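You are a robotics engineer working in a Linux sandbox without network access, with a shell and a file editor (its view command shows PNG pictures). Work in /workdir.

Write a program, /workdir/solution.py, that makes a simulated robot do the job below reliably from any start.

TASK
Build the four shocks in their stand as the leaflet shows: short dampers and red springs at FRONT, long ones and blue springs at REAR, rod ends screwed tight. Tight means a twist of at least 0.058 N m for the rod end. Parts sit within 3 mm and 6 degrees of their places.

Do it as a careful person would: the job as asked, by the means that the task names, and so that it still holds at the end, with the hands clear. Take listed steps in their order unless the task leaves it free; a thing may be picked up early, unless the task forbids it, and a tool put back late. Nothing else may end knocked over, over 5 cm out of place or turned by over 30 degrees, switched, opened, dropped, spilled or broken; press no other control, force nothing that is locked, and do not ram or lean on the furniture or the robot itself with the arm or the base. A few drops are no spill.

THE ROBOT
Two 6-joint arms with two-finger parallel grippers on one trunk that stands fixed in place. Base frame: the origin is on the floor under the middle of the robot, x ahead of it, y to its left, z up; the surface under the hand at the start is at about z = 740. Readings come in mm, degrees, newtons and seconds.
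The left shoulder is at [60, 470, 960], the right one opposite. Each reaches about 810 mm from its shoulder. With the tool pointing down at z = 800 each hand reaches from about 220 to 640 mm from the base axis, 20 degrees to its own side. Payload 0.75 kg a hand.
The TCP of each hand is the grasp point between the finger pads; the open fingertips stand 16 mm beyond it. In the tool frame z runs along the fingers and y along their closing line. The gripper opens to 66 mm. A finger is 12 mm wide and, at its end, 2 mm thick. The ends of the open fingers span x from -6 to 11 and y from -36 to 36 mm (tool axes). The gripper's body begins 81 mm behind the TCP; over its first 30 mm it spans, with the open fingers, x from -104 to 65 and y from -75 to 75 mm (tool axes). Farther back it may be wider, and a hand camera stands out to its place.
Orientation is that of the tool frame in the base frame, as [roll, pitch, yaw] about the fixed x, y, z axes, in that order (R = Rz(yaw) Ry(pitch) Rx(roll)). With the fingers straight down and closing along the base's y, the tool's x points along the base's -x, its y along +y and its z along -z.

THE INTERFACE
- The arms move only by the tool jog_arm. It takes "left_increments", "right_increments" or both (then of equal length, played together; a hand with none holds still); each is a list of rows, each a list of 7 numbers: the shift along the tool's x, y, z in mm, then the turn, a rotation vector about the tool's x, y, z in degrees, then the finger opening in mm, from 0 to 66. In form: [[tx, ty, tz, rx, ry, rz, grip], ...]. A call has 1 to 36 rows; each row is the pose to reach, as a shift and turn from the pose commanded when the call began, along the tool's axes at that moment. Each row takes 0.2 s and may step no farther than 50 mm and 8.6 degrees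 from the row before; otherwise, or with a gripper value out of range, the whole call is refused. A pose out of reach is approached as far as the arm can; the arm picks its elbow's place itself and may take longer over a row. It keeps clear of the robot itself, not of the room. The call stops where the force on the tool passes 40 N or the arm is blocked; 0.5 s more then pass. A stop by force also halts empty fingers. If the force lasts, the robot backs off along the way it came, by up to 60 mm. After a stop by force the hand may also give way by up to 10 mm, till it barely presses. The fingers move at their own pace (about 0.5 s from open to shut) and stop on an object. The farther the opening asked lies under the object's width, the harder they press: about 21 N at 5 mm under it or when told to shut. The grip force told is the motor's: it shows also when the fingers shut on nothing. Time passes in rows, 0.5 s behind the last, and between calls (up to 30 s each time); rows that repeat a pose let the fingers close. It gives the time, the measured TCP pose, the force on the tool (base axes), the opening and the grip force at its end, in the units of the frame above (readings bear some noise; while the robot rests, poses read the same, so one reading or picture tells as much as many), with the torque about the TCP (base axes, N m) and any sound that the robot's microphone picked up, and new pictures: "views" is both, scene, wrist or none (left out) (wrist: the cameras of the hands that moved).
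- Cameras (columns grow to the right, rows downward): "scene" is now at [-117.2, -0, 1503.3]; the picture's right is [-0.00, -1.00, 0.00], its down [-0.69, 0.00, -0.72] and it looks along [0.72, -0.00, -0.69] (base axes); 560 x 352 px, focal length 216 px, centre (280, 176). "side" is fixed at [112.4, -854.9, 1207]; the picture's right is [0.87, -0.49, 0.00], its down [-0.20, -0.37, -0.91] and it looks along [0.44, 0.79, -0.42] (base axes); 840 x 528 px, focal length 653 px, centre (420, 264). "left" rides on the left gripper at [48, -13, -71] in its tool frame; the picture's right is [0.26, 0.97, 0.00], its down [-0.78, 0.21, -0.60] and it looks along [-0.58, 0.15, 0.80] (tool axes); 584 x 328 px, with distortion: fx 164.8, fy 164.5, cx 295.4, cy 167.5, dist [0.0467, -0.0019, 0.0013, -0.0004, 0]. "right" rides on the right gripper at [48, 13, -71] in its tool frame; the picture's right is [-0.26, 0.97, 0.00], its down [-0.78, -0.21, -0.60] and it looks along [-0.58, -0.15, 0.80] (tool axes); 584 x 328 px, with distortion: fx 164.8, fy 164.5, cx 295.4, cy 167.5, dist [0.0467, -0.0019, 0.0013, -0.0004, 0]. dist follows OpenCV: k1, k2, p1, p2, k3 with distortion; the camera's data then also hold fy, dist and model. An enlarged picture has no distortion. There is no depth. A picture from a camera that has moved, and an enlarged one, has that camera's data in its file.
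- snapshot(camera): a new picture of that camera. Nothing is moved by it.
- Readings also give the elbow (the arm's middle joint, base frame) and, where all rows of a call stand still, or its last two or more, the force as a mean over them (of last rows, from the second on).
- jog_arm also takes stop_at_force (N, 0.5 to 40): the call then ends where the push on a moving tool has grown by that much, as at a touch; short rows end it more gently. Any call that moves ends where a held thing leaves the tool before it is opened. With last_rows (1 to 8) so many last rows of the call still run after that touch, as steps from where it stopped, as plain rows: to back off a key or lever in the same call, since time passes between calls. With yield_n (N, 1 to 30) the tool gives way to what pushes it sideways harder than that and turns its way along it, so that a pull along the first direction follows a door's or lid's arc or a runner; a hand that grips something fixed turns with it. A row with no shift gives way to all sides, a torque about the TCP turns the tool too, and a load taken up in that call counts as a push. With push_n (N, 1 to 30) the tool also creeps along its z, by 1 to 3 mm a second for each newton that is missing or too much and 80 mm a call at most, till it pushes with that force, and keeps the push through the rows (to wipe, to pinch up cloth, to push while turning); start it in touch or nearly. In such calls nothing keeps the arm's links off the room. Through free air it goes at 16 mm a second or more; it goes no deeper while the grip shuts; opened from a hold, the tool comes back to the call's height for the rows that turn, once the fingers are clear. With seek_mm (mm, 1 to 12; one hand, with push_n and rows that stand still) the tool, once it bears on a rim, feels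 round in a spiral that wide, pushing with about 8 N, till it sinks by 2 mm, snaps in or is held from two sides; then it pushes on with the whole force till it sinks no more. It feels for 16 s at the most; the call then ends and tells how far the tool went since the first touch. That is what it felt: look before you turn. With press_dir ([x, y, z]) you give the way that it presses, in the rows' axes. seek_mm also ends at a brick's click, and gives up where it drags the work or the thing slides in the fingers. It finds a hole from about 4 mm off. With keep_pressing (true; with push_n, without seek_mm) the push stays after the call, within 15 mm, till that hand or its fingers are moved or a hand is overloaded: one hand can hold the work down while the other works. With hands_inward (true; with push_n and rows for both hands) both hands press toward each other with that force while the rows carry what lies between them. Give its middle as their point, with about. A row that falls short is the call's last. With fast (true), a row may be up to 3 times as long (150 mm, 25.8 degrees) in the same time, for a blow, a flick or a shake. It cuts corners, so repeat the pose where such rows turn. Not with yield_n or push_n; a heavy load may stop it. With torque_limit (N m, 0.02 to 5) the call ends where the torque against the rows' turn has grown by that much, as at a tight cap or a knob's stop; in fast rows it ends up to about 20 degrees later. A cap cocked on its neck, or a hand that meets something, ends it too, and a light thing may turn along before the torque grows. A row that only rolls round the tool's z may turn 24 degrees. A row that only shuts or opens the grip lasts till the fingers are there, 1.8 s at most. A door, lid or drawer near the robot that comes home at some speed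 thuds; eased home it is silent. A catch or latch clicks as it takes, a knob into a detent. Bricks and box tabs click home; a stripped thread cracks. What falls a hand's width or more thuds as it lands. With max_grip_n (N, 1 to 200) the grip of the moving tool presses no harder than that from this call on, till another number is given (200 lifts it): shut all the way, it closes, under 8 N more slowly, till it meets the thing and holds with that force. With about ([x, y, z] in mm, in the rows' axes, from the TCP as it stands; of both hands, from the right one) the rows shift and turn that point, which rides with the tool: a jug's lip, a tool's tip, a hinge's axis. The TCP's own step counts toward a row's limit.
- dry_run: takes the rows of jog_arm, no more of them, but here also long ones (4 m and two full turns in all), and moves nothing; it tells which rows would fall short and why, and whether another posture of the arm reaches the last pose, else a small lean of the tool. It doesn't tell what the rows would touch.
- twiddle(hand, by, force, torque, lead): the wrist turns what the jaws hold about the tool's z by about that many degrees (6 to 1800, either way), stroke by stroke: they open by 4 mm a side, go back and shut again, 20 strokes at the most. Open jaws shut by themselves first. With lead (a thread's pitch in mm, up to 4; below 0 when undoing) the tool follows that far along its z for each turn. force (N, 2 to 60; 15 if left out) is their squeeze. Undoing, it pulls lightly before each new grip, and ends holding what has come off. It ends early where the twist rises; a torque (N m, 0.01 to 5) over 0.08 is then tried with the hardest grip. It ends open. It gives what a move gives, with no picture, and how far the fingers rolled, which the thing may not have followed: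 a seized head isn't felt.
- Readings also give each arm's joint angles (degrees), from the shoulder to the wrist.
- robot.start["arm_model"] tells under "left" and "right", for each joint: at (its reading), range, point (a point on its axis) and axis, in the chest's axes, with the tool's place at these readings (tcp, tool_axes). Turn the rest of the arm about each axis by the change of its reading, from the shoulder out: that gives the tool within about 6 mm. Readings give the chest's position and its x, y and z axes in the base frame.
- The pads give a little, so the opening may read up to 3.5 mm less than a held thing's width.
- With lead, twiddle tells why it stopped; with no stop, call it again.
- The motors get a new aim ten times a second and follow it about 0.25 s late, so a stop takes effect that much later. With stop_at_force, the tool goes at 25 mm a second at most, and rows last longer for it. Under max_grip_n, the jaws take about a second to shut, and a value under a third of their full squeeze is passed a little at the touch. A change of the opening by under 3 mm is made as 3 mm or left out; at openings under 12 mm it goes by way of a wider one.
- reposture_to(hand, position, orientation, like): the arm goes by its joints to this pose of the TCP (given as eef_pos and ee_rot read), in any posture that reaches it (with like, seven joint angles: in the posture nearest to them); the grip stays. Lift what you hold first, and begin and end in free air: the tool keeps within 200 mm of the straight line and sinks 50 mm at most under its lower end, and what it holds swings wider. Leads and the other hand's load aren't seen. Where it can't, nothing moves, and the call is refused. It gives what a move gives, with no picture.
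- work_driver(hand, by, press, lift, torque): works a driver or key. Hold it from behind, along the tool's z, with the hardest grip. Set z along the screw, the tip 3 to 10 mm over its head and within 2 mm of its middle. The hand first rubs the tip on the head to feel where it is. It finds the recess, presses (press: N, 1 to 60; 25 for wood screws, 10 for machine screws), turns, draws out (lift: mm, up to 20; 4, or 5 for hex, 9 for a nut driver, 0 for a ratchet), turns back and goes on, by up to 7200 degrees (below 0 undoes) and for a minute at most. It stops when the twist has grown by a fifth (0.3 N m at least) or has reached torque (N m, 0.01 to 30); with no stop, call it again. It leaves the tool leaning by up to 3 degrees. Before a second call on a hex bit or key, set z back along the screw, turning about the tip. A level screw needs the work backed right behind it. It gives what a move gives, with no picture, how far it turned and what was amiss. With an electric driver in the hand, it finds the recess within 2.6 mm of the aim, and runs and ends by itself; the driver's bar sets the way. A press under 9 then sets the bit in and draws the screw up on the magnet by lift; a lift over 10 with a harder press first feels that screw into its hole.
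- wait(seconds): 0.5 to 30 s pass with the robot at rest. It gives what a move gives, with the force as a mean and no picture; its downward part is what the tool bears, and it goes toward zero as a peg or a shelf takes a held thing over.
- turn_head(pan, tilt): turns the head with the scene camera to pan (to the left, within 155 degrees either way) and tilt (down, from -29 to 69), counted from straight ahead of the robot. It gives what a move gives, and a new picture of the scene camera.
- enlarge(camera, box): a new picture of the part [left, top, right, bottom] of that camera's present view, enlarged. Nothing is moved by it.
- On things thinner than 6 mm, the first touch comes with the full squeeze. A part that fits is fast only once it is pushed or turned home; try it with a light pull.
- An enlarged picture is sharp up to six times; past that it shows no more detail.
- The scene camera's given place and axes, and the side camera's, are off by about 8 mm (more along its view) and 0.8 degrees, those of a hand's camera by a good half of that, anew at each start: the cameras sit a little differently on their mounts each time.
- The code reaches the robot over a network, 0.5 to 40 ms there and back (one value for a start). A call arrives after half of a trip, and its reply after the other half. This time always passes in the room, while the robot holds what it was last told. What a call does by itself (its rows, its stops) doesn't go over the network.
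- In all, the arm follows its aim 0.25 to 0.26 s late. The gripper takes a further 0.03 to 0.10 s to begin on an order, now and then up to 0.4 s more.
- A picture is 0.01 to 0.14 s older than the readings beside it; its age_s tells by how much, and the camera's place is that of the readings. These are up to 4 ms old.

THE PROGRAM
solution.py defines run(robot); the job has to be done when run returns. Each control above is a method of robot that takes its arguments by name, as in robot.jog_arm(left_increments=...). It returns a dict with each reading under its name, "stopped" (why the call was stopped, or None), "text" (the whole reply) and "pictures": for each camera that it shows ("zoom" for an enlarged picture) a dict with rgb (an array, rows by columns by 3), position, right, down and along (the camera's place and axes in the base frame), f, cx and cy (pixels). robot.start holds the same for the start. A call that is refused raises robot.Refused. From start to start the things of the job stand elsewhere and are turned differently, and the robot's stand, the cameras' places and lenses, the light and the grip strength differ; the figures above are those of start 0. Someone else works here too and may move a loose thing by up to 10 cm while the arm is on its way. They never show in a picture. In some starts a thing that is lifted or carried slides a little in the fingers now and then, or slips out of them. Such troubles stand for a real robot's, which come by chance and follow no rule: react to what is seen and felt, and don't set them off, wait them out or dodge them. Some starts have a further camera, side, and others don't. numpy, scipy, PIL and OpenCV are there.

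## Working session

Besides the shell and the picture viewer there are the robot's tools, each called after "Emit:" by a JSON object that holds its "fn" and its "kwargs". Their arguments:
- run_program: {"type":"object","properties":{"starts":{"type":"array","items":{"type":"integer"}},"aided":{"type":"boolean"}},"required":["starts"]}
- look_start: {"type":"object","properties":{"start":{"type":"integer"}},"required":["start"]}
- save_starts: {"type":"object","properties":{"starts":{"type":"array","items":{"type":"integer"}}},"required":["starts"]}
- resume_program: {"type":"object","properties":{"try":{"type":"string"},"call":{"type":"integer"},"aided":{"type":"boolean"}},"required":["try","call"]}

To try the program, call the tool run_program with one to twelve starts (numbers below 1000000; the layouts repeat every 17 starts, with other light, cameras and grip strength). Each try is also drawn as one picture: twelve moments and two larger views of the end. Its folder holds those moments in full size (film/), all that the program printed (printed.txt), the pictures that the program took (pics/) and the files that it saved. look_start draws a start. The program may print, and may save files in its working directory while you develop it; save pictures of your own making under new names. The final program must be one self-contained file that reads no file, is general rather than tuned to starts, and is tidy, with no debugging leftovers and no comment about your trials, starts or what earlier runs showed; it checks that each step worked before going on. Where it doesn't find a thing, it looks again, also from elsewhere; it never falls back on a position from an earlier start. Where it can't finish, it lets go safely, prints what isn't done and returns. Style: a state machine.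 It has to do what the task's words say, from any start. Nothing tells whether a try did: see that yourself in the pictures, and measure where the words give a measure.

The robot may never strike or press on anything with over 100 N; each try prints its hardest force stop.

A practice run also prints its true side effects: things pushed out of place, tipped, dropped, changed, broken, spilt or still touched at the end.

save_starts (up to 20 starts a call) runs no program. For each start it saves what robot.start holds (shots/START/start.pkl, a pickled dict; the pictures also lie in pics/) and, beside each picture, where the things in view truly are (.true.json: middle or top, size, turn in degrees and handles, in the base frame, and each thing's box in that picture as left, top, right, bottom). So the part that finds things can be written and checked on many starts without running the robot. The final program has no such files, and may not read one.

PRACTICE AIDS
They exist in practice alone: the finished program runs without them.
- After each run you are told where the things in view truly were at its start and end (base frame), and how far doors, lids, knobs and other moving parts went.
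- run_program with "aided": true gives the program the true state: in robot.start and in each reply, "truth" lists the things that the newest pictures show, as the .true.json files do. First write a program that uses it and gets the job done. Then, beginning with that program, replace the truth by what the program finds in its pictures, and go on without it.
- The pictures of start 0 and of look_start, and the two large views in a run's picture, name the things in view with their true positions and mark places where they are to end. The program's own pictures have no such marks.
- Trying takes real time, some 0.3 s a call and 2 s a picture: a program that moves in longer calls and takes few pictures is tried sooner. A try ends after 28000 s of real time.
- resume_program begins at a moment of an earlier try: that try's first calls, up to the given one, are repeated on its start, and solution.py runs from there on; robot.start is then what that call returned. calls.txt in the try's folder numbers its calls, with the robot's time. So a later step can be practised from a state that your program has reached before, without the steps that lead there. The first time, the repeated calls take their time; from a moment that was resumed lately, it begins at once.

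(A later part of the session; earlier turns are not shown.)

```bash
cd /workdir; cat exp/c3.py; cat exp/c4.py; for r in 070; do grep -a -h "^screwed\|^seated\|^cupoff" runs/${r}_start*/notes.txt | cut -c1-130 | head -120; done
```

```text
import re,sys,glob,numpy as np,cv2
rows=[]
for path in sorted(sum((glob.glob('/workdir/runs/%s_start*/notes.txt'%r) for r in sys.argv[1:]),[])):
    run=path.split('/')[3]; L=open(path).read().split('\n')
    for i,l in enumerate(L):
        if not l.startswith('screwed'): continue
        k=max(j for j in range(i) if L[j].startswith('HOP')); hop=L[k]
        if 'turn' in hop or any(x.startswith('screwed') for x in L[k:i]): continue
        first,lean=map(int,re.search(r'>(-?\d+)/(\d+)#',hop).groups()); total=90; prev=first-90; S=[]
        t=re.sub(r'\[([^\]]*)\]',lambda m:'%.1f'%np.mean(list(map(int,m.group(1).split('/')))),L[i+1].strip())
        for s in t.split(' | '):
            w=s.split(); a,b=map(int,w[0].split('>')); t0=total+90*round((a-prev)/90)+prev-a; total=t0+a-b; prev=b
            r=np.array(list(map(float,w[3][1:].split(',')))); az=np.linspace(a,b,len(r)+1)[1:]
            S.append((t0+a-az,az,r,float(w[2][1:].split('/')[0])<10.5))
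        rows.append((total,'%s#%s %d %d'%(run[-2:],hop.split('#')[1][0],lean,total),S,lean))
rows.sort(key=lambda r:r[0]); C=4; W,H=400,110
im=np.full((H*-(-len(rows)//C),W*C,3),255,np.uint8)
for n,(total,name,S,lean) in enumerate(rows):
    x0,y0=n%C*W,n//C*H; X=lambda t:int(x0+W-10-(max(total,2260 if total>2100 else total)-t)*1.0); Y=lambda r:int(y0+75-r*4)
    cv2.rectangle(im,(x0,y0),(x0+W,y0+H),(0,0,0)); cv2.putText(im,name,(x0+3,y0+14),0,.5,(0,0,0))
    for v in (0,5.8,9): cv2.line(im,(x0,Y(v)),(x0+W,Y(v)),(200,200,200))
    for t in (2100,2150,2200,2250):
        if total>2100: cv2.line(im,(X(t),y0),(X(t),y0+H),(220,220,220))
    A=np.concatenate([s[1] for s in S[:-3] if len(s[2])>5] or [[0]]); R=np.concatenate([s[2] for s in S[:-3] if len(s[2])>5] or [[0]])
    for t,az,r,face in S:
        w=np.exp(-((az[:,None]-A)/12)**2); r=(r-w@R/(w.sum(1)+1))/np.cos(np.radians(lean))
        P=np.array([(X(a),Y(b)) for a,b in zip(t,r) if X(a)>x0],np.int32)
        if len(P): cv2.polylines(im,[P],False,(0,0,255) if face else (255,0,0)); [cv2.circle(im,tuple(map(int,p)),1,(0,0,0)) for p in P]
cv2.imwrite('v/a.png',im)
import re,sys,glob,numpy as np
rows=[]
for path in sorted(sum((glob.glob('/workdir/runs/%s_start*/notes.txt'%r) for r in sys.argv[1:]),[])):
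    run=path.split('/')[3]; L=open(path).read().split('\n')
    for i,l in enumerate(L):
        if not l.startswith('screwed'): continue
        k=max(j for j in range(i) if L[j].startswith('HOP')); hop=L[k]
        if 'turn' in hop or any(x.startswith('screwed') for x in L[k:i]): continue
        first,lean=map(int,re.search(r'>(-?\d+)/(\d+)#',hop).groups()); total=90; prev=first-90; S=[]
        t=re.sub(r'\[([^\]]*)\]',lambda m:'%.1f'%np.mean(list(map(int,m.group(1).split('/')))),L[i+1].strip())
        met=False
        for s in t.split(' | '):
            w=s.split(); a,b=map(int,w[0].split('>')); t0=total+90*round((a-prev)/90)+prev-a; total=t0+a-b; prev=b
            r=np.array(list(map(float,w[3][1:].split(',')))); az=np.linspace(a,b,len(r)+1)[1:]
            if len(r)>5 and not met: S.append(np.c_[t0+a-az,az,r][1:])
            met='MET' in s
        if total<2170 or not S: continue
        D=np.concatenate(S); B=np.exp(-((D[:,1:2]-np.linspace(first-90,first,5))/20)**2); best=None
        for seat in range(1950,2350,5):
            A=np.c_[B,np.ones(len(D))]; y=D[:,2]-np.maximum(D[:,0]-seat,0)*0.125*np.cos(np.radians(lean)); e=y-A@np.linalg.lstsq(A,y,rcond=1e-3)[0]; c=np.sqrt(e**2+4).sum()
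            if best is None or c<best[0]: best=c,seat
        dep=[x.split()[1] for x in L[k:i] if x.startswith('depth')]
        rows.append((best[1],'%d %s#%s%s %d/%d d%s end%d'%(best[1],run[-2:],hop.split('#')[1][0],hop.split()[3][0],first,lean,','.join(dep),total-best[1])))
print(' | '.join(r for _,r in sorted(rows)))
screwed 23 -10.1 0 2 -1 0 2 2 0 1 0 -1 4 3 5 4 7 7 9 17 6 8 11 10 
seated 0.97 0.99 (0.1,-0.4,-0.2) 0.62
cupoff 0.92 0.70
screwed 23 -36.3 10 -3 -5 -3 -4 -4 -1 -3 3 -1 2 3 5 7 10 7 6 6 3 4 6 6 7 13 4 15 
seated 0.97 0.87 (-0.3,0.6,0.3) 0.87
cupoff 0.90 0.40
screwed 23 -3.3 0 0 1 1 -3 -1 0 3 2 0 3 2 2 3 6 7 6 9 5 9 15 
seated 1.00 0.90 (-0.1,-0.5,-0.1) 0.16
cupoff 0.84 0.18
screwed 23 -9.7 -3 -2 3 -4 -1 1 0 -1 -4 1 1 3 4 9 6 5 4 6 9 10 7 13 
seated 0.99 0.93 (-0.0,-0.3,-0.2) 0.37
cupoff 0.91 0.15
screwed 23 -36.1 0 0 -1 2 -1 2 -1 10 1 5 2 8 5 5 8 7 9 8 7 8 8 9 6 10 6 12 
seated 1.0 1.0 (0.3,-0.0,-0.3) 0.38
cupoff 0.89 0.56
screwed 23 -3.8 2 11 2 -2 -1 3 5 9 10 9 11 16 14 4 8 2 2 4 2 1 6 
seated 0.93 0.87 (-0.1,0.1,0.3) 0.52
cupoff 0.89 0.63
screwed 23 -16.8 1 -2 -1 -1 -1 -2 -3 -5 0 -2 -1 0 3 2 4 6 2 5 6 8 9 7 13 
seated 0.95 0.83 (-0.2,-0.3,0.2) 0.29
cupoff 0.89 0.64
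screwed 23 -30.0 0 1 0 0 -1 -2 1 3 3 1 7 7 4 6 5 4 5 5 5 7 9 8 8 13 12 
seated 0.95 0.98 (0.3,-0.5,-0.2) 0.34
cupoff 0.83 0.28
screwed 23 -36.2 3 3 -1 1 1 0 0 0 0 -2 1 2 3 9 5 6 7 4 7 9 9 9 10 5 7 14 
seated 1.00 1.0 (-0.0,-0.3,-0.2) 0.99
cupoff 0.96 0.16
screwed 23 -29.4 2 0 -3 2 -1 -1 9 1 6 2 -1 2 3 0 6 3 1 1 3 5 6 8 8 13 12 
seated 0.95 0.91 (-0.3,-0.6,0.2) 0.55
cupoff 0.92 0.48
screwed 23 -3.7 8 2 1 1 -3 -4 -5 -3 6 0 7 5 9 4 3 4 4 5 9 10 8 
seated 0.95 0.81 (-0.2,0.2,0.2) 0.57
cupoff 0.93 0.15
screwed 24 -87.6 -1 -1 -1 1 0 -2 1 5 9 -1 1 -2 11 8 7 7 5 1 5 2 -2 0 -4 -4 -2 -5 8 -3 4 2 3 4 9 9 
seated 0.99 0.83 (-0.2,0.0,-0.1) 0.57
cupoff 0.88 0.58
screwed 23 -10.1 1 -1 -3 -2 -3 -3 -1 1 -1 2 0 2 3 5 7 4 5 3 5 4 17 9 
seated 0.95 0.96 (0.2,-0.1,-0.2) 0.42
cupoff 0.91 0.48
screwed 23 -29.7 3 3 2 1 0 1 -1 3 1 1 2 2 9 6 5 4 7 7 6 9 6 7 7 10 14 
seated 0.95 0.81 (-0.0,-0.5,0.1) 0.41
cupoff 0.91 0.30
screwed 23 -36.6 2 1 0 0 2 3 0 -1 -2 -2 2 -1 1 4 5 7 4 5 6 6 7 7 6 5 8 9 
seated 0.94 0.98 (0.1,-0.3,-0.3) 0.30
cupoff 0.90 0.37
screwed 23 -3.0 3 -1 3 1 0 0 -2 0 2 2 4 3 6 4 4 3 7 10 8 13 9 
seated 0.95 0.99 (0.2,-0.3,-0.2) 0.35
cupoff 0.92 0.39
screwed 23 -3.4 1 -4 0 -3 0 -3 2 -1 2 7 4 5 5 13 11 4 8 17 11 10 9 
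seated 0.93 0.85 (-0.2,0.4,0.3) 1.1
cupoff 0.93 0.65
screwed 23 -16.9 -3 -1 -1 -2 0 -3 -1 -1 2 3 2 0 1 5 3 1 5 4 7 7 13 7 10 
seated 1.00 0.77 (-0.1,-0.6,0.0) 0.53
cupoff 0.90 0.31
screwed 23 -23.7 -2 -3 -3 1 -4 -2 -2 0 -3 3 4 4 2 -1 5 3 5 5 5 5 7 8 11 19 
seated 0.95 0.79 (0.2,-0.6,-0.4) 0.13
cupoff 0.92 0.42
screwed 23 -36.5 2 0 -2 6 -2 -1 0 3 1 0 2 -1 7 5 2 5 7 5 8 8 8 15 8 8 8 9 
seated 0.94 0.88 (0.0,-0.2,-0.3) 0.24
cupoff 0.92 0.34
screwed 23 -3.7 6 1 2 2 -2 -1 2 0 0 1 0 3 1 6 3 9 3 5 14 6 11 
seated 1.00 0.82 (0.1,-0.3,0.1) 0.02
cupoff 0.90 0.39
screwed 23 -3.5 0 1 1 -2 4 0 -2 2 1 5 2 1 4 3 10 7 8 7 10 9 11 
seated 1.0 1.0 (-0.0,-0.2,-0.5) 0.49
cupoff 0.93 0.50
screwed 23 -3.3 -3 -2 -1 -1 3 0 3 3 6 5 16 13 13 4 13 6 16 7 5 6 6 
seated 0.95 0.73 (-0.1,0.5,0.9) 1.0
cupoff 0.90 0.35
screwed 23 -23.6 1 -3 -1 0 1 -3 5 4 5 5 8 8 10 4 0 2 4 4 7 6 8 8 12 16 
seated 0.99 0.89 (-0.4,-0.1,0.0) 0.36
cupoff 0.88 0.56
screwed 23 -22.7 -1 -1 -4 -4 -2 -1 2 -2 -1 -5 3 -1 2 7 5 7 5 4 7 11 7 4 10 9 
seated 0.97 1.0 (0.2,-0.2,-0.4) 0.35
cupoff 0.89 0.40
screwed 23 -16.8 0 0 -1 1 0 4 0 3 3 -2 0 8 9 0 3 7 6 6 5 4 8 10 10 
seated 0.97 1.0 (0.0,-0.3,-0.3) 0.30
cupoff 0.90 0.52
screwed 23 -10.1 -3 1 1 2 0 -1 -1 1 0 2 0 6 3 2 3 6 5 7 9 7 11 11 
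seated 0.95 0.99 (0.0,-0.5,-0.1) 0.23
cupoff 0.87 0.30
screwed 23 -22.6 0 1 0 -2 -3 -2 -2 0 0 0 1 0 2 3 4 1 4 5 5 5 5 8 10 13 
seated 1.0 0.95 (0.3,-0.5,-0.1) 0.39
cupoff 0.90 0.62
screwed 23 -9.8 4 -1 0 0 -1 7 -3 -2 -2 1 1 2 1 1 3 5 10 7 6 16 8 10 
seated 0.97 0.92 (0.2,-0.0,-0.1) 0.41
cupoff 0.89 0.52
screwed 23 -2.7 8 0 -1 -2 1 1 0 1 4 3 1 2 5 0 1 5 5 9 12 10 4 
seated 1.0 0.98 (0.2,-0.1,-0.4) 0.07
cupoff 0.92 0.19
screwed 23 -3.3 1 3 -3 -2 -1 -2 1 1 1 -1 8 3 1 2 5 2 3 2 3 9 14 
seated 0.99 0.90 (-0.3,-0.4,0.0) 0.20
cupoff 0.90 0.43
screwed 23 -2.7 -3 -2 -4 -2 -3 0 -1 -3 -4 -2 -3 -3 4 8 6 10 5 14 10 12 12 
seated 1.00 0.99 (0.1,-0.1,-0.3) 0.63
cupoff 0.86 0.58
```

```bash
cd /workdir; python3 exp/c3.py 070 | tail -40
```

```text
(no output)
```

View /workdir/v/a.png

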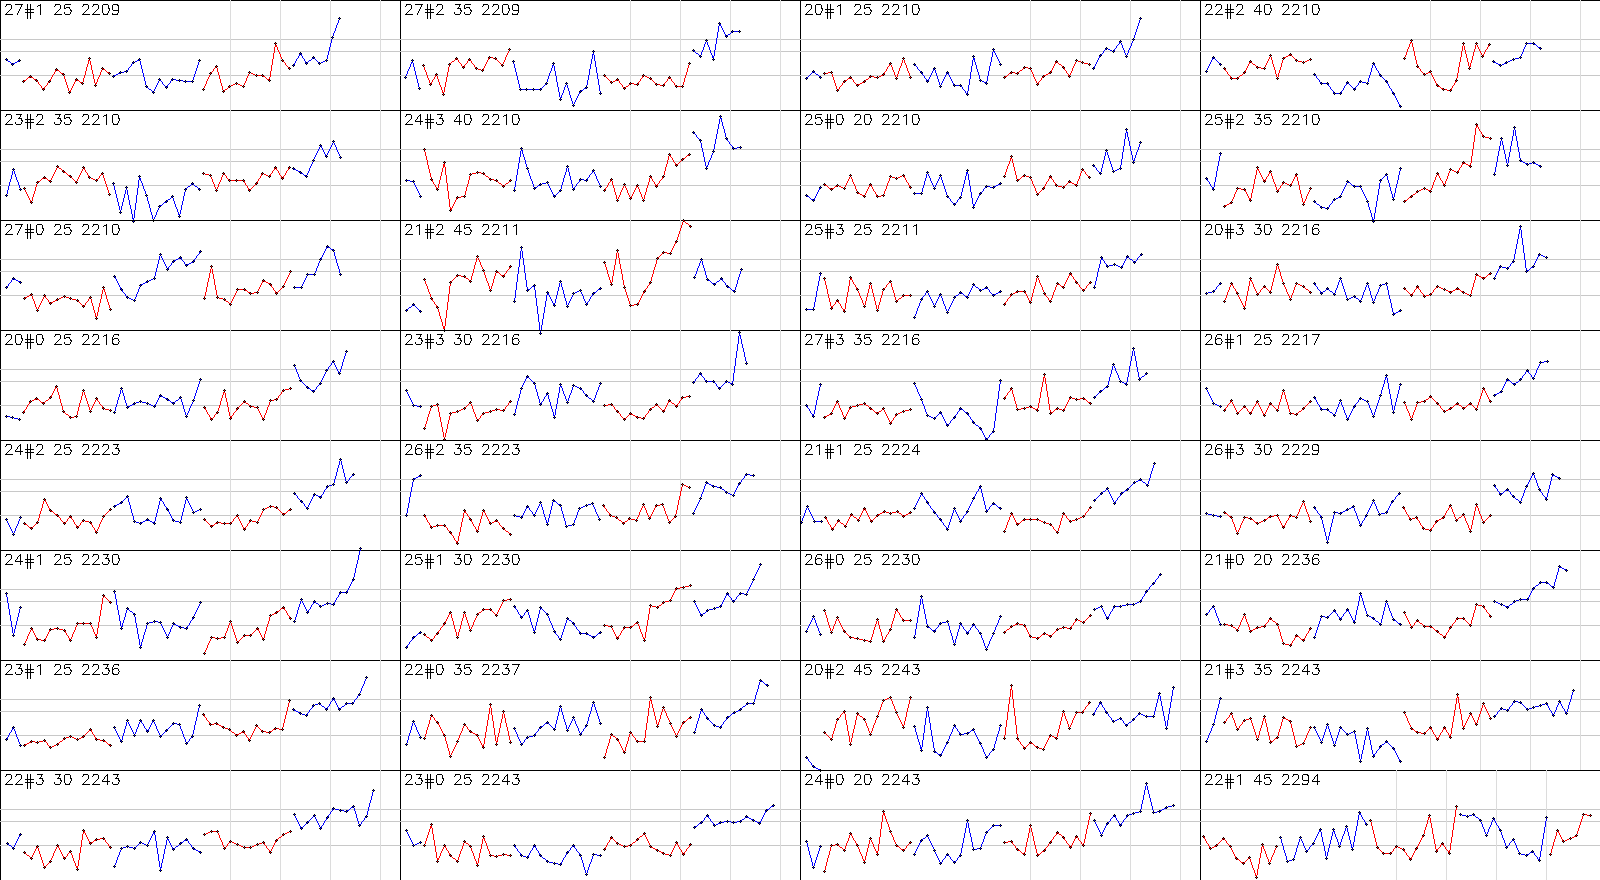

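```bash
cd /workdir; python3 exp/c4.py 070; cat src/c_arm.py
```

```text
2100 25#2R 90/35 d2.2 end110 | 2105 21#2R 90/45 d1.9 end106 | 2110 24#3R 90/40 d2.0 end100 | 2125 20#1L 0/25 d2.2 end85 | 2125 20#3R 90/30 d2.2 end91 | 2125 25#1L 0/30 d2.5 end105 | 2125 25#3R 83/25 d1.9 end86 | 2130 22#2R 90/40 d1.9 end80 | 2130 23#2L 0/35 d2.3 end80 | 2130 27#0L 8/25 d1.8 end80 | 2130 27#2L 0/35 d2.2 end79 | 2135 20#0L 0/25 d2.1 end81 | 2135 21#0L 8/20 d2.1 end101 | 2135 21#3R 90/35 d2.1 end108 | 2135 23#1L 0/25 d2.5 end101 | 2135 23#3R 90/30 d1.7 end81 | 2135 24#1L 8/25 d1.1 end95 | 2135 26#1L 8/25 d2.2 end82 | 2135 26#2L 0/35 d2.2 end88 | 2135 27#1L 0/25 d2.2 end74 | 2135 27#3R 90/35 d2.5 end81 | 2140 21#1L 8/25 d2.3 end84 | 2140 22#3R 83/30 d2.1 end103 | 2140 24#2L 0/25 d1.8 end83 | 2140 25#0L 0/20 d2.3 end70 | 2145 24#0L 8/20 d1.3 end98 | 2145 26#0L 8/25 d2.4 end85 | 2150 22#0L 8/35 d2.0 end87 | 2150 26#3R 90/30 d1.9 end79 | 2155 20#2R 90/45 d1.7 end88 | 2155 23#0L 8/25 d1.9 end88 | 2245 22#1L 0/45 d2.0 end49
# ---------------------------------------------------------------- arms

LIGHT_GRIP, FULL_GRIP = 7.0, 200.0    # N
EMPTY = 1.0    # shut fingers with a smaller gap hold nothing


class Arm:
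    """One arm: its kinematics, their calibration, and moves that allow for the joints' friction.

    Joint vectors hold waist, shoulder, elbow, forearm roll, wrist pitch and wrist roll.
    """

    # Standard errors of the joint zeros, the camera's seat, the base's place, the links' flex and the base's tilt.
    DOUBT = np.r_[[3.0] * 6, [4.0] * 3, [0.5] * 3, 50.0, 50.0, 10.0, [1.0] * 3, 0.3, 0.3]
    # Per joint: lag = sag + sag per load + direction * (play + play per load), and how far each term is in doubt.
    FRICTION = np.array([[0, 0, 0.15, 0], [0, -1.65, 0.15, 1.15], [0, -0.3, 0.2, 0.2],
                         [0, -0.8, 0.2, 0.1], [0, -0.3, 0.2, 0.1], [0, 0, 0.2, 0]])
    FRICTION_DOUBT = np.outer([0.05, 0.3, 0.15, 0.12, 0.12, 0.08], [0.7, 1.0, 0.5, 0.7])

    def __init__(self, robot, side):
        self.robot, self.side = robot, side
        start = robot.start
        model = start["arm_model"][side]
        used = [0, 1, 3, 4, 5, 6]
        shoulder, elbow, wrist = np.array(model["point"])[[1, 3, 5]]
        self.shoulder = shoulder + start["chest position"]
        self.lengths = norm(np.array([elbow - shoulder, wrist - elbow, model["tcp"] - wrist]))
        bend = angle(elbow - shoulder, Z) * np.sign((elbow - shoulder)[:2] @ (wrist - shoulder)[:2]) - model["at"][1]
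        self.mirror = model["axis"][0][2]
        self.signs = np.array([self.mirror, 1, 1, self.mirror, 1, self.mirror])
        self.zeros = np.array([0, bend, -bend, 0, 0, 0])
        self.limits = np.array(model["range"])[used] + self.zeros[:, None]
        self.limits[2, 0], self.limits[4, 0] = 4.0, 2.0
        self.used = used
        self.calibration = np.zeros(len(self.DOUBT))
        self.sightings = []
        self.held, self.adrift = None, True
        self.drift = np.zeros(6)
        self.read(start)
        self.aim = self.forward(self.q)
        self.grip, self.force = self.gap, FULL_GRIP
        camera, (p, R) = View(start["pictures"][side]), self.aim
        self.camera_seat = R.T @ (camera.p - p), R.T @ camera.R
        self.friction = self.FRICTION.copy()
        self.friction_doubt = np.array([np.diag(row ** 2) for row in self.FRICTION_DOUBT])

    # --- kinematics as the motors read them

    def chain(self, q):
        upper = rot_z(q[..., 0]) @ rot_y(q[..., 1])
        fore = upper @ rot_y(q[..., 2])
        R = fore @ rot_z(q[..., 3]) @ rot_y(q[..., 4]) @ rot_z(q[..., 5])
        elbow = self.shoulder + self.lengths[0] * upper[..., 2]
        wrist = elbow + self.lengths[1] * fore[..., 2]
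        return elbow, wrist, wrist + self.lengths[2] * R[..., 2], R

    def forward(self, q):
        return self.chain(q)[2:]

    def inverse(self, p, R):
        a, b, c = self.lengths
        d = p - c * R[..., 2] - self.shoulder
        elbow = np.degrees(np.arccos(np.clip((dot(d, d) - a * a - b * b) / (2 * a * b), -1, 1)))
        waist = atan2(d[..., 1], d[..., 0])
        shoulder = atan2(norm(d[..., :2]), d[..., 2]) - atan2(b * sin(elbow), a + b * cos(elbow))
        M = (rot_z(waist) @ rot_y(shoulder + elbow)).mT @ R
        return stack(waist, shoulder, elbow, atan2(M[..., 1, 2], M[..., 0, 2]),
                     atan2(norm(M[..., :2, 2]), M[..., 2, 2]), atan2(M[..., 2, 1], -M[..., 2, 0]))

    def load(self, q):
        """Gravity's lever on each joint, about 1 at full stretch."""
        elbow, wrist, p, R = self.chain(q)
        out, middle, moment = heading(q[..., 0]), (wrist + p) / 2, np.cross(R[..., 2], -Z)
        return stack(0, dot(middle - self.shoulder, out) / 600, dot(middle - elbow, out) / 350,
                     dot(moment, unit(wrist - elbow)), dot(moment, (R @ rot_z(-q[..., 5]))[..., 1]), 0)

    # --- calibrated kinematics

    def flex(self, q, c):
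        return c[:6] + np.r_[0, c[15], c[16], c[17], c[17], 0] * self.load(q)

    def to_world(self, p, c):
        return self.shoulder + (p - self.shoulder) @ rot([c[18], c[19], 0]).T + c[12:15] - MAT_HEIGHT * Z

    def model_pose(self, q, c):
        p, R = self.forward(q + self.flex(q, c))
        return self.to_world(p, c), rot([c[18], c[19], 0]) @ R

    def camera_in_tool(self, c=None):
        c = self.calibration if c is None else c
        return self.camera_seat[0] + c[6:9], rot(c[9:12]) @ self.camera_seat[1]

    def pose(self):
        """The hand's true pose in the world."""
        p, R = self.model_pose(self.q, self.calibration)
        return p + self.drift[:3], rot(self.drift[3:]) @ R

    def camera(self):
        (p, R), (seat, axes) = self.pose(), self.camera_in_tool()
        return p + R @ seat, R @ axes

    def joints(self, p, R):
        """The joint readings at which the hand truly has this pose."""
        c = self.calibration
        tilt = rot([c[18], c[19], 0]).T
        place = self.shoulder + (p - self.drift[:3] + MAT_HEIGHT * Z - c[12:15] - self.shoulder) @ tilt.T
        q = self.inverse(place, tilt @ rot(-self.drift[3:]) @ R)
        return q - self.flex(q - c[:6], c)

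    def links(self, q):
        """Points along the arm's two links, in the world."""
        elbow, wrist = self.chain(q)[:2]
        return self.to_world(np.r_[np.linspace(self.shoulder, elbow, 6), np.linspace(elbow, wrist, 8)], self.calibration)

    def margin(self, q):
        """Degrees left to the nearest joint limit or singular posture."""
        return np.minimum(q - self.limits[:, 0], self.limits[:, 1] - q).min(-1)

    def calibrate(self):
        def misfit(c):
            seat, axes = self.camera_in_tool(c)
            rows = [c / self.DOUBT]
            for q, seen_p, seen_R, errors in self.sightings:
                p, R = self.model_pose(q, c)
                rows.append(np.r_[seen_p - p - R @ seat, rotvec(seen_R @ (R @ axes).T)]
                            / np.hypot(errors, [0.3, 0.3, 0.3, 0.08, 0.08, 0.08]))
            return np.concatenate(rows)

        fit = least_squares(misfit, self.calibration, loss="soft_l1", f_scale=2.0, x_scale=self.DOUBT, max_nfev=15)
        self.calibration, self.drift = fit.x, np.zeros(6)
        return np.abs(fit.fun[len(fit.x):]).reshape(-1, 6).max(1)

    # --- readings and pictures

    def read(self, reply):
        """Takes the joint angles from a reply, made finer by the pose that it gives."""
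        q = np.array(reply[self.side + "_joint angles"])[self.used] * self.signs + self.zeros
        seen_p = np.array(reply[self.side + "_eef_pos"])
        seen_R = Rotation.from_euler("xyz", reply[self.side + "_ee_rot"], degrees=True).as_matrix()

        def misfit(joints):
            p, R = self.forward(joints)
            return np.r_[(seen_p - p) / 0.06, rotvec(seen_R @ R.T) / 0.04, (q - joints) / 0.04]

        error = misfit(q)
        slope = np.array([error - misfit(q + 0.01 * e) for e in np.eye(6)]).T / 0.01
        self.q = q + np.linalg.lstsq(slope, error, rcond=None)[0]
        self.gap = reply[self.side + "_finger_gap"]
        self.reply = reply

    def placed(self, picture, mat=None):
        """The picture as a view in the world; the pose read with it brings the joints up to date."""
        view = View(picture, mat)
        R = view.R @ self.camera_seat[1].T
        p = view.p - R @ self.camera_seat[0]
        self.q = self.q + wrap(self.inverse(p, R) - self.inverse(*self.forward(self.q)))
        view.p, view.R = self.camera()
        self.hide_fingers(view)
        return view

    def hide_fingers(self, view):
        p, R = self.pose()
        for finger in finger_points(self.gap, zs=(16, 0, -20, -40, -54)):
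            view.block(finger @ R.T + p, 0.6 * view.scale(p))

    def look(self, doubt=1.0):
        """A wide picture; where it shows the grid, the hand's pose is corrected by it."""
        view = self.placed(self.robot.snapshot(camera=self.side)["pictures"][self.side])
        view.errors = GridLocator(view).locate(doubt)
        if view.errors is not None and doubt <= 1:
            p, R = self.camera()
            known = np.array([0.6, 0.6, 0.6, 0.15, 0.15, 0.15]) ** 2
            gain = known / (known + view.errors ** 2)
            turn = gain[3:] * rotvec(view.R @ R.T)
            shift = gain[:3] * (view.p - p) + np.cross(np.radians(turn), self.pose()[0] - p)
            self.drift = self.drift + np.r_[shift, turn]
            view.p, view.R = self.camera()
        return view

    def enlarged(self, wide, middle, half):
        middle = np.clip(middle, half, wide.size - half)
        box = [int(round(x)) for x in np.r_[middle - half, middle + half]]
        return self.placed(self.robot.enlarge(camera=self.side, box=box)["pictures"]["zoom"], wide.mat).lit_like(wide)

    def zoom(self, wide, points, margin=6.0, most=6.0):
        """An enlarged picture that holds these world points with a margin (mm) round them."""
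        points = np.atleast_2d(points)
        wide.p, wide.R = self.camera()
        local = (points - wide.p) @ wide.R
        uv = wide.pixels(local)
        pad = margin * wide.focal[0] / max(local[:, 2].min(), 20.0)
        middle = (uv.min(0) + uv.max(0)) / 2
        half = wide.size / 2 * np.clip(((np.ptp(uv, axis=0) + 2 * pad) / wide.size).max(), 1 / most, 0.9)
        view = self.enlarged(wide, middle, half)
        view.demand = 0.25
        return view

    def panorama(self, power=4.2):
        """The half of the wide view that the shut fingers leave free, stitched from enlarged pictures."""
        wide = self.placed(self.robot.snapshot(camera=self.side)["pictures"][self.side])
        focal, half = power * wide.focal[0], wide.size / (2 * power)
        size = (focal * np.array([3.0, 1.1])).astype(int)
        lens = np.array([[focal, 0, 1.5 * focal], [0, focal, focal], [0, 0, 1]])
        rgb, best = np.zeros((size[1], size[0], 3), np.float32), np.zeros(size[::-1], np.uint8)
        inland = np.minimum.outer(*(np.minimum(np.arange(n), np.arange(n)[::-1]) for n in wide.size[::-1])).astype(np.uint8)
        for v in np.linspace(half[1], wide.centre[1] - 0.5 * half[1], 3):
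            for u in np.linspace(1.25 * half[0], wide.size[0] - 1.25 * half[0], 5):
                tile = self.enlarged(wide, np.array([u, v]), half)
                (fx, fy), (cx, cy) = tile.focal, tile.centre
                warp = lens @ self.camera()[1].T @ tile.R @ np.linalg.inv([[fx, 0, cx], [0, fy, cy], [0, 0, 1]])
                depth = cv2.warpPerspective(inland, warp, size)
                rgb[depth > best] = cv2.warpPerspective(tile.rgb, warp, size)[depth > best]
                best = np.maximum(best, depth)
        p, R = self.camera()
        view = View(dict(rgb=rgb, f=focal, cx=lens[0, 2] + 0.5, cy=lens[1, 2] + 0.5, position=p,
                         right=R[:, 0], down=R[:, 1], along=R[:, 2]), wide.mat)
        view.blocked[best < 2] = 255
        self.hide_fingers(view)
        view.errors = GridLocator(view).locate(1.0)
        view.rgb = cv2.convertScaleAbs(view.rgb)
        return view

    # --- moves

    def lag_terms(self, q, direction):
        load = self.load(q)
        return np.c_[np.ones(6), load, direction, direction * np.abs(load)]

    def lag(self, q, direction):
        """How far the command has to lead the joints while they slide that way (0: stay put)."""
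        return (self.friction * self.lag_terms(q, direction)).sum(1)

    def jitter(self, turning=True):
        """Standard error, in each joint, of the aim that the motors get; it is less while the aim does not turn."""
        p, R = self.forward(self.q)
        shaken = [self.inverse(p + 0.3 * e, R) for e in np.eye(3)] + [self.inverse(p, rot(0.25 * turning * e) @ R) for e in np.eye(3)]
        return norm(wrap(np.array(shaken) - self.inverse(p, R)).T)

    def learn_friction(self, lag, direction, pushed):
        terms, jitter = self.lag_terms(self.q, direction), self.jitter()
        for j in np.flatnonzero(pushed):
            doubt = self.friction_doubt[j] + np.diag((0.06 * self.FRICTION_DOUBT[j]) ** 2)
            variance = terms[j] @ doubt @ terms[j] + jitter[j] ** 2 + 0.06 ** 2
            surprise = lag[j] - self.friction[j] @ terms[j]
            gain = doubt @ terms[j] / (variance * max(1.0, surprise ** 2 / variance / 4))
            self.friction[j] += gain * surprise
            self.friction_doubt[j] = doubt - np.outer(gain, terms[j] @ doubt)

    def send(self, commands):
        """Plays (joints, opening) commands, one a row, with rows put between those too far apart."""
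        poses, (p0, R0) = [], self.aim
        for q, grip in commands:
            p, R = self.forward(np.clip(q, self.limits[:, 0] + 0.05, self.limits[:, 1] - 0.05))
            turn = rotvec(R0.T @ R)
            steps = int(max(norm(p - p0) / 48, norm(turn) / 8.4)) + 1
            poses += [(p0 + (p - p0) * k / steps, R0 @ rot(turn * k / steps), grip) for k in range(1, steps + 1)]
            p0, R0 = p, R
        while poses:
            count = len(poses) if len(poses) <= 36 else min(36, len(poses) - 6)
            (p0, R0), batch, poses = self.aim, poses[:count], poses[count:]
            far = [k for k, pose in enumerate(batch) if norm(rotvec(R0.T @ pose[1])) > 150]
            if far:
                batch, poses = batch[:far[0]], batch[far[0]:] + poses
            rows = [[*map(float, np.r_[R0.T @ (p - p0), rotvec(R0.T @ R)]), min(float(grip), 66.0)] for p, R, grip in batch]
            reply = self.robot.jog_arm(**{self.side + "_increments": rows})
            self.aim, self.grip = batch[-1][:2], batch[-1][2]
            self.read(reply)
            p, R = self.forward(self.q)
            if reply["stopped"] or norm(p - self.aim[0]) > 70 or norm(rotvec(R @ self.aim[1].T)) > 14:
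                self.aim, self.adrift = (p, R), True
                raise Trouble(f"the {self.side} arm was held up: {reply['stopped'] or 'it fell short'}")

    def anchor(self, q):
        """Goes to a posture by an absolute command, after which the aim is known exactly."""
        p, R = self.forward(q)
        joints = np.zeros(7)
        joints[self.used] = (q - self.zeros) * self.signs
        self.read(self.robot.reposture_to(hand=self.side, position=p.tolist(), like=joints.tolist(),
                                          orientation=Rotation.from_matrix(R).as_euler("xyz", degrees=True).tolist()))
        self.aim, self.adrift = (p, R), False

    def regain(self):
        """After a stop the aim is not known: lifts the hand clear and anchors it there."""
        if self.adrift:
            self.shift(45 * Z)
            self.anchor(self.q + self.lag(self.q, np.zeros(6)))

    def leading(self, path, grip):
        """The commands that draw the joints along these postures, and the way in which each joint slides last."""
        commands, last, direction = [], self.q, np.zeros(6)
        for q in path:
            step = q - last
            moving = np.abs(step) > 0.02
            direction = np.where(moving, np.sign(step), direction)
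            last = np.where(moving, q, last)
            commands.append((q + self.lag(q, direction), grip))
        return commands, direction

    def glide(self, path, grip=None, dwell=3, free=True):
        """Follows a list of joint postures and ends with the command in the middle of the joints' play."""
        grip = self.grip if grip is None else grip
        (commands, direction), goal = self.leading(path, grip), path[-1]
        self.send(commands + commands[-1:] * dwell + [(goal + self.lag(goal, np.zeros(6)), grip)])
        if free:
            self.learn_friction(commands[-1][0] - self.q, direction, (direction != 0) & (np.abs(self.q - goal) < 2.5))

    def relax(self):
        """Takes off whatever force the hand exerts."""
        self.send([(self.q + self.lag(self.q, np.zeros(6)), self.grip)])

    def line(self, poses, step=25.0, start=None):
        """Joint postures along straight pieces through these poses."""
        path, (p0, R0) = [], start or self.pose()
        for p, R in poses:
            turn = rotvec(R0.T @ R)
            steps = int(max(norm(p - p0) / step, norm(turn) / min(7.0, step))) + 1
            path += [self.joints(p0 + (p - p0) * k / steps, R0 @ rot(turn * k / steps)) for k in range(1, steps + 1)]
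            p0, R0 = p, R
        return path

    def sweep(self, q0, q1):
        """Postures along a straight line in the joints."""
        steps = int(max(np.abs(q1 - q0) / [3.5, 3.5, 4, 5, 5, 6.5])) + 1
        return [q0 + (q1 - q0) * k / steps for k in range(1, steps + 1)]

    def cone(self, point, pad, R, turn):
        """Postures that turn the tool from R round the upright through the point, with the pad on it, as far as the arm reaches."""
        attitudes = rot_z(np.linspace(0, turn, int(abs(turn) / 7) + 2)[1:]) @ R
        postures = (self.joints(point - turned @ pad, turned) for turned in attitudes)
        return list(itertools.takewhile(lambda q: self.margin(q) > 0, postures)) or [self.q]

    def twist(self, readings=0):
        """The torque (N m) against a turn round the tool's z: as last read, or the mean with so many more readings."""
        torques = [self.reply[self.side + "_wrist_torque"]]
        for _ in range(readings):
            self.squeeze(self.grip, 1)
            torques.append(self.reply[self.side + "_wrist_torque"])
        twisted(self, [-dot(torque, self.forward(self.q)[1][:, 2]) for torque in torques])
        return -dot(np.mean(torques, 0), self.forward(self.q)[1][:, 2])

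    def turn(self, path, rows):
        """Turns what the fingers hold along the path, so many rows at a time; yields the hand's azimuth after each piece."""
        commands = self.leading(path, 0)[0]
        for k in range(0, len(commands), rows):
            self.send(commands[k:k + rows])
            yield azimuth(self.pose()[1])

    def bulk(self):
        """Points over the hand and what it holds, in the tool's frame."""
        return np.concatenate([gripper_points(self.gap)] + ([self.held.in_hand()] if self.held else []))

    def body(self, q):
        """Points over the links, the hand and what it holds, in the world."""
        p, R = self.model_pose(q, self.calibration)
        return np.r_[self.bulk() @ R.T + p, self.links(q)]

    def berth(self, other, p, R):
        """How near this arm comes to the other one on its way to that pose."""
        busy = cKDTree(other.body(other.q))
        return min(busy.query(self.body(q))[0].min() for q in self.sweep(self.q, self.joints(p, R))[::-2])

    def over(self, p, R, ceiling):
        """The place straight over p at which the hand and what it holds clear the ceiling."""
        return p + max(ceiling - p[2] - (self.bulk() @ R[2]).min(), 0) * Z

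    def rise(self, ceiling):
        p, R = self.pose()
        if self.over(p, R, ceiling)[2] > p[2] + 4:
            self.move(self.over(p, R, ceiling), R)

    def swing(self, p, R, ceiling, walls, grip=None):
        """Goes to a pose by the joints, with the shoulder raised wherever the way would dip under the ceiling or meet a wall."""
        path, bulk = np.array(self.sweep(self.q, self.joints(p, R))), self.bulk()
        raised = np.zeros(len(path))
        for k, q in enumerate(path[:-1]):
            spare = min(20, 7 * (k + 1), 7 * (len(path) - 1 - k))
            while raised[k] < 40:
                place, axes = self.model_pose(q - raised[k] * np.eye(6)[1], self.calibration)
                points = bulk @ axes.T + place
                if points[:, 2].min() > ceiling + spare - 3 and walls.clearance(points) > spare / 2:
                    break
                raised[k] += 1
        apart = np.abs(np.subtract.outer(*[np.arange(len(path))] * 2))
        path[:-1, 1] -= (raised - 3 * apart).max(1)[:-1]
        self.glide(list(path), grip)

    def move(self, p, R, grip=None, step=25.0, free=True):
        self.glide(self.line([(p, R)], step), grip, free=free)

    def settle(self, p, R, within=0.4, tries=6, point=np.zeros(3), weights=(1, 1, 0.5)):
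        """Corrects the pose until that point of the tool is within so many mm of its place."""
        for attempt in range(tries + 1):
            now_p, now_R = self.pose()
            error = norm((p + R @ point - now_p - now_R @ point) * weights)
            if attempt == tries or error < within and norm(rotvec(R @ now_R.T)) < 1.0:
                return error
            self.move(p, R)

    def squeeze(self, opening, rows=2):
        """Works the fingers alone; returns the gap that they come to."""
        self.read(self.robot.jog_arm(**{self.side + "_increments": [[0.0] * 6 + [min(float(opening), 66.0)]] * rows}))
        self.grip = opening
        return self.gap

    def limit_grip(self, force):
        """Has the fingers press no harder than that from now on."""
        if force != self.force:
            self.read(self.robot.jog_arm(**{self.side + "_increments": [[0.0] * 6 + [float(self.grip)]] * 2}, max_grip_n=force))
            self.force = force

    def spot(self, point):
        """Where that point of the tool is in the world."""
        p, R = self.pose()
        return p + R @ point

    def shift(self, step):
        """Shifts the command without turning it, which keeps the aim steady."""
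        p, R = self.aim
        self.send([(self.inverse(p + step, R), self.grip)])

    def lower(self, point, entry, R, depth, lead=0.0):
        """Lowers a point of the tool onto entry and up to depth beyond it; returns how deep it got.

        The steps keep within the fan of directions in which no joint has to turn back; lead starts them farther out.
        """
        out = unit((entry - self.shoulder) * [1, 1, 0])
        side = np.cross(Z, out)
        elbow, wrist = self.chain(self.joints(entry - R @ point, R))[:2]
        least, most = (link[2] / dot(link, out) for link in (wrist - elbow, wrist - self.shoulder))
        slant = min(-0.05, most - 0.15)
        start = entry - R @ point + 16 * (Z - slant * out) + lead * out - 2.8 * side
        for _ in range(3):
            self.move(start + 8 * (Z - slant * out) - 3 * side, R)
            q = self.joints(start, R)
            sliding = np.sign(q - self.q) * [0, 0, 0, 1, 1, 1] + [1, 1, 1, 0, 0, 0]
            self.send([(q + self.lag(q, sliding), self.grip)] * 2)
            wide = dot(self.spot(point) - entry, out + slant * Z) - lead
            note("wide", wide)
            if -1.3 < wide < 2.5:
                break
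            start = start - 0.8 * (wide - 0.4) * out
        parked, last_aside, stalled, lowest = False, np.inf, 0.0, np.inf
        while True:
            offset = self.spot(point) - entry
            trace(offset @ np.array([out, side, Z]).T)
            height, aside = offset[2], -dot(offset, side)
            if height < lowest - 0.4:
                lowest, stalled = height, 0.0
            if height < -depth or stalled > (4.5 if height < 2 else 9):
                return -height
            down = np.clip(0.3 * abs(height), 1.0, 2.5)
            wide = dot(offset, out) + slant * max(height, 0)
            outward = np.clip(slant * down * (height > 0) - 0.45 * (wide - 0.2) * (height > 0), (least - 0.15) * down, most * down)
            if parked or height < 0.5:
                sideways = 0.0
            elif aside < 0.65:
                parked, sideways = True, -1.3
            else:
                sideways = np.clip(0.5 * (aside - 0.3), 0.2, 1.6) + 0.25 * (last_aside - aside < 0.1)
            self.shift(outward * out + sideways * side - down * Z)
            last_aside, stalled = aside, stalled + down


    def coax(self, point, entry, R, depth):
        """Works a tapered tip that has caught in its slot's mouth on in, turning it to and fro under a light push."""
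        for turn in (5, -5, 9, -9):
            offset, turned = self.spot(point) - entry, rot_z(turn) @ R
            self.move(entry + offset * [-0.5, -0.5, 1] - 6 * Z - turned @ point, turned, free=False)
            note("coax", self.spot(point) - entry)
            if self.spot(point)[2] < entry[2] - 6:
                self.move(entry - (depth + 2) * Z - R @ point, R, free=False)
                break
        return (entry - self.spot(point))[2]
```

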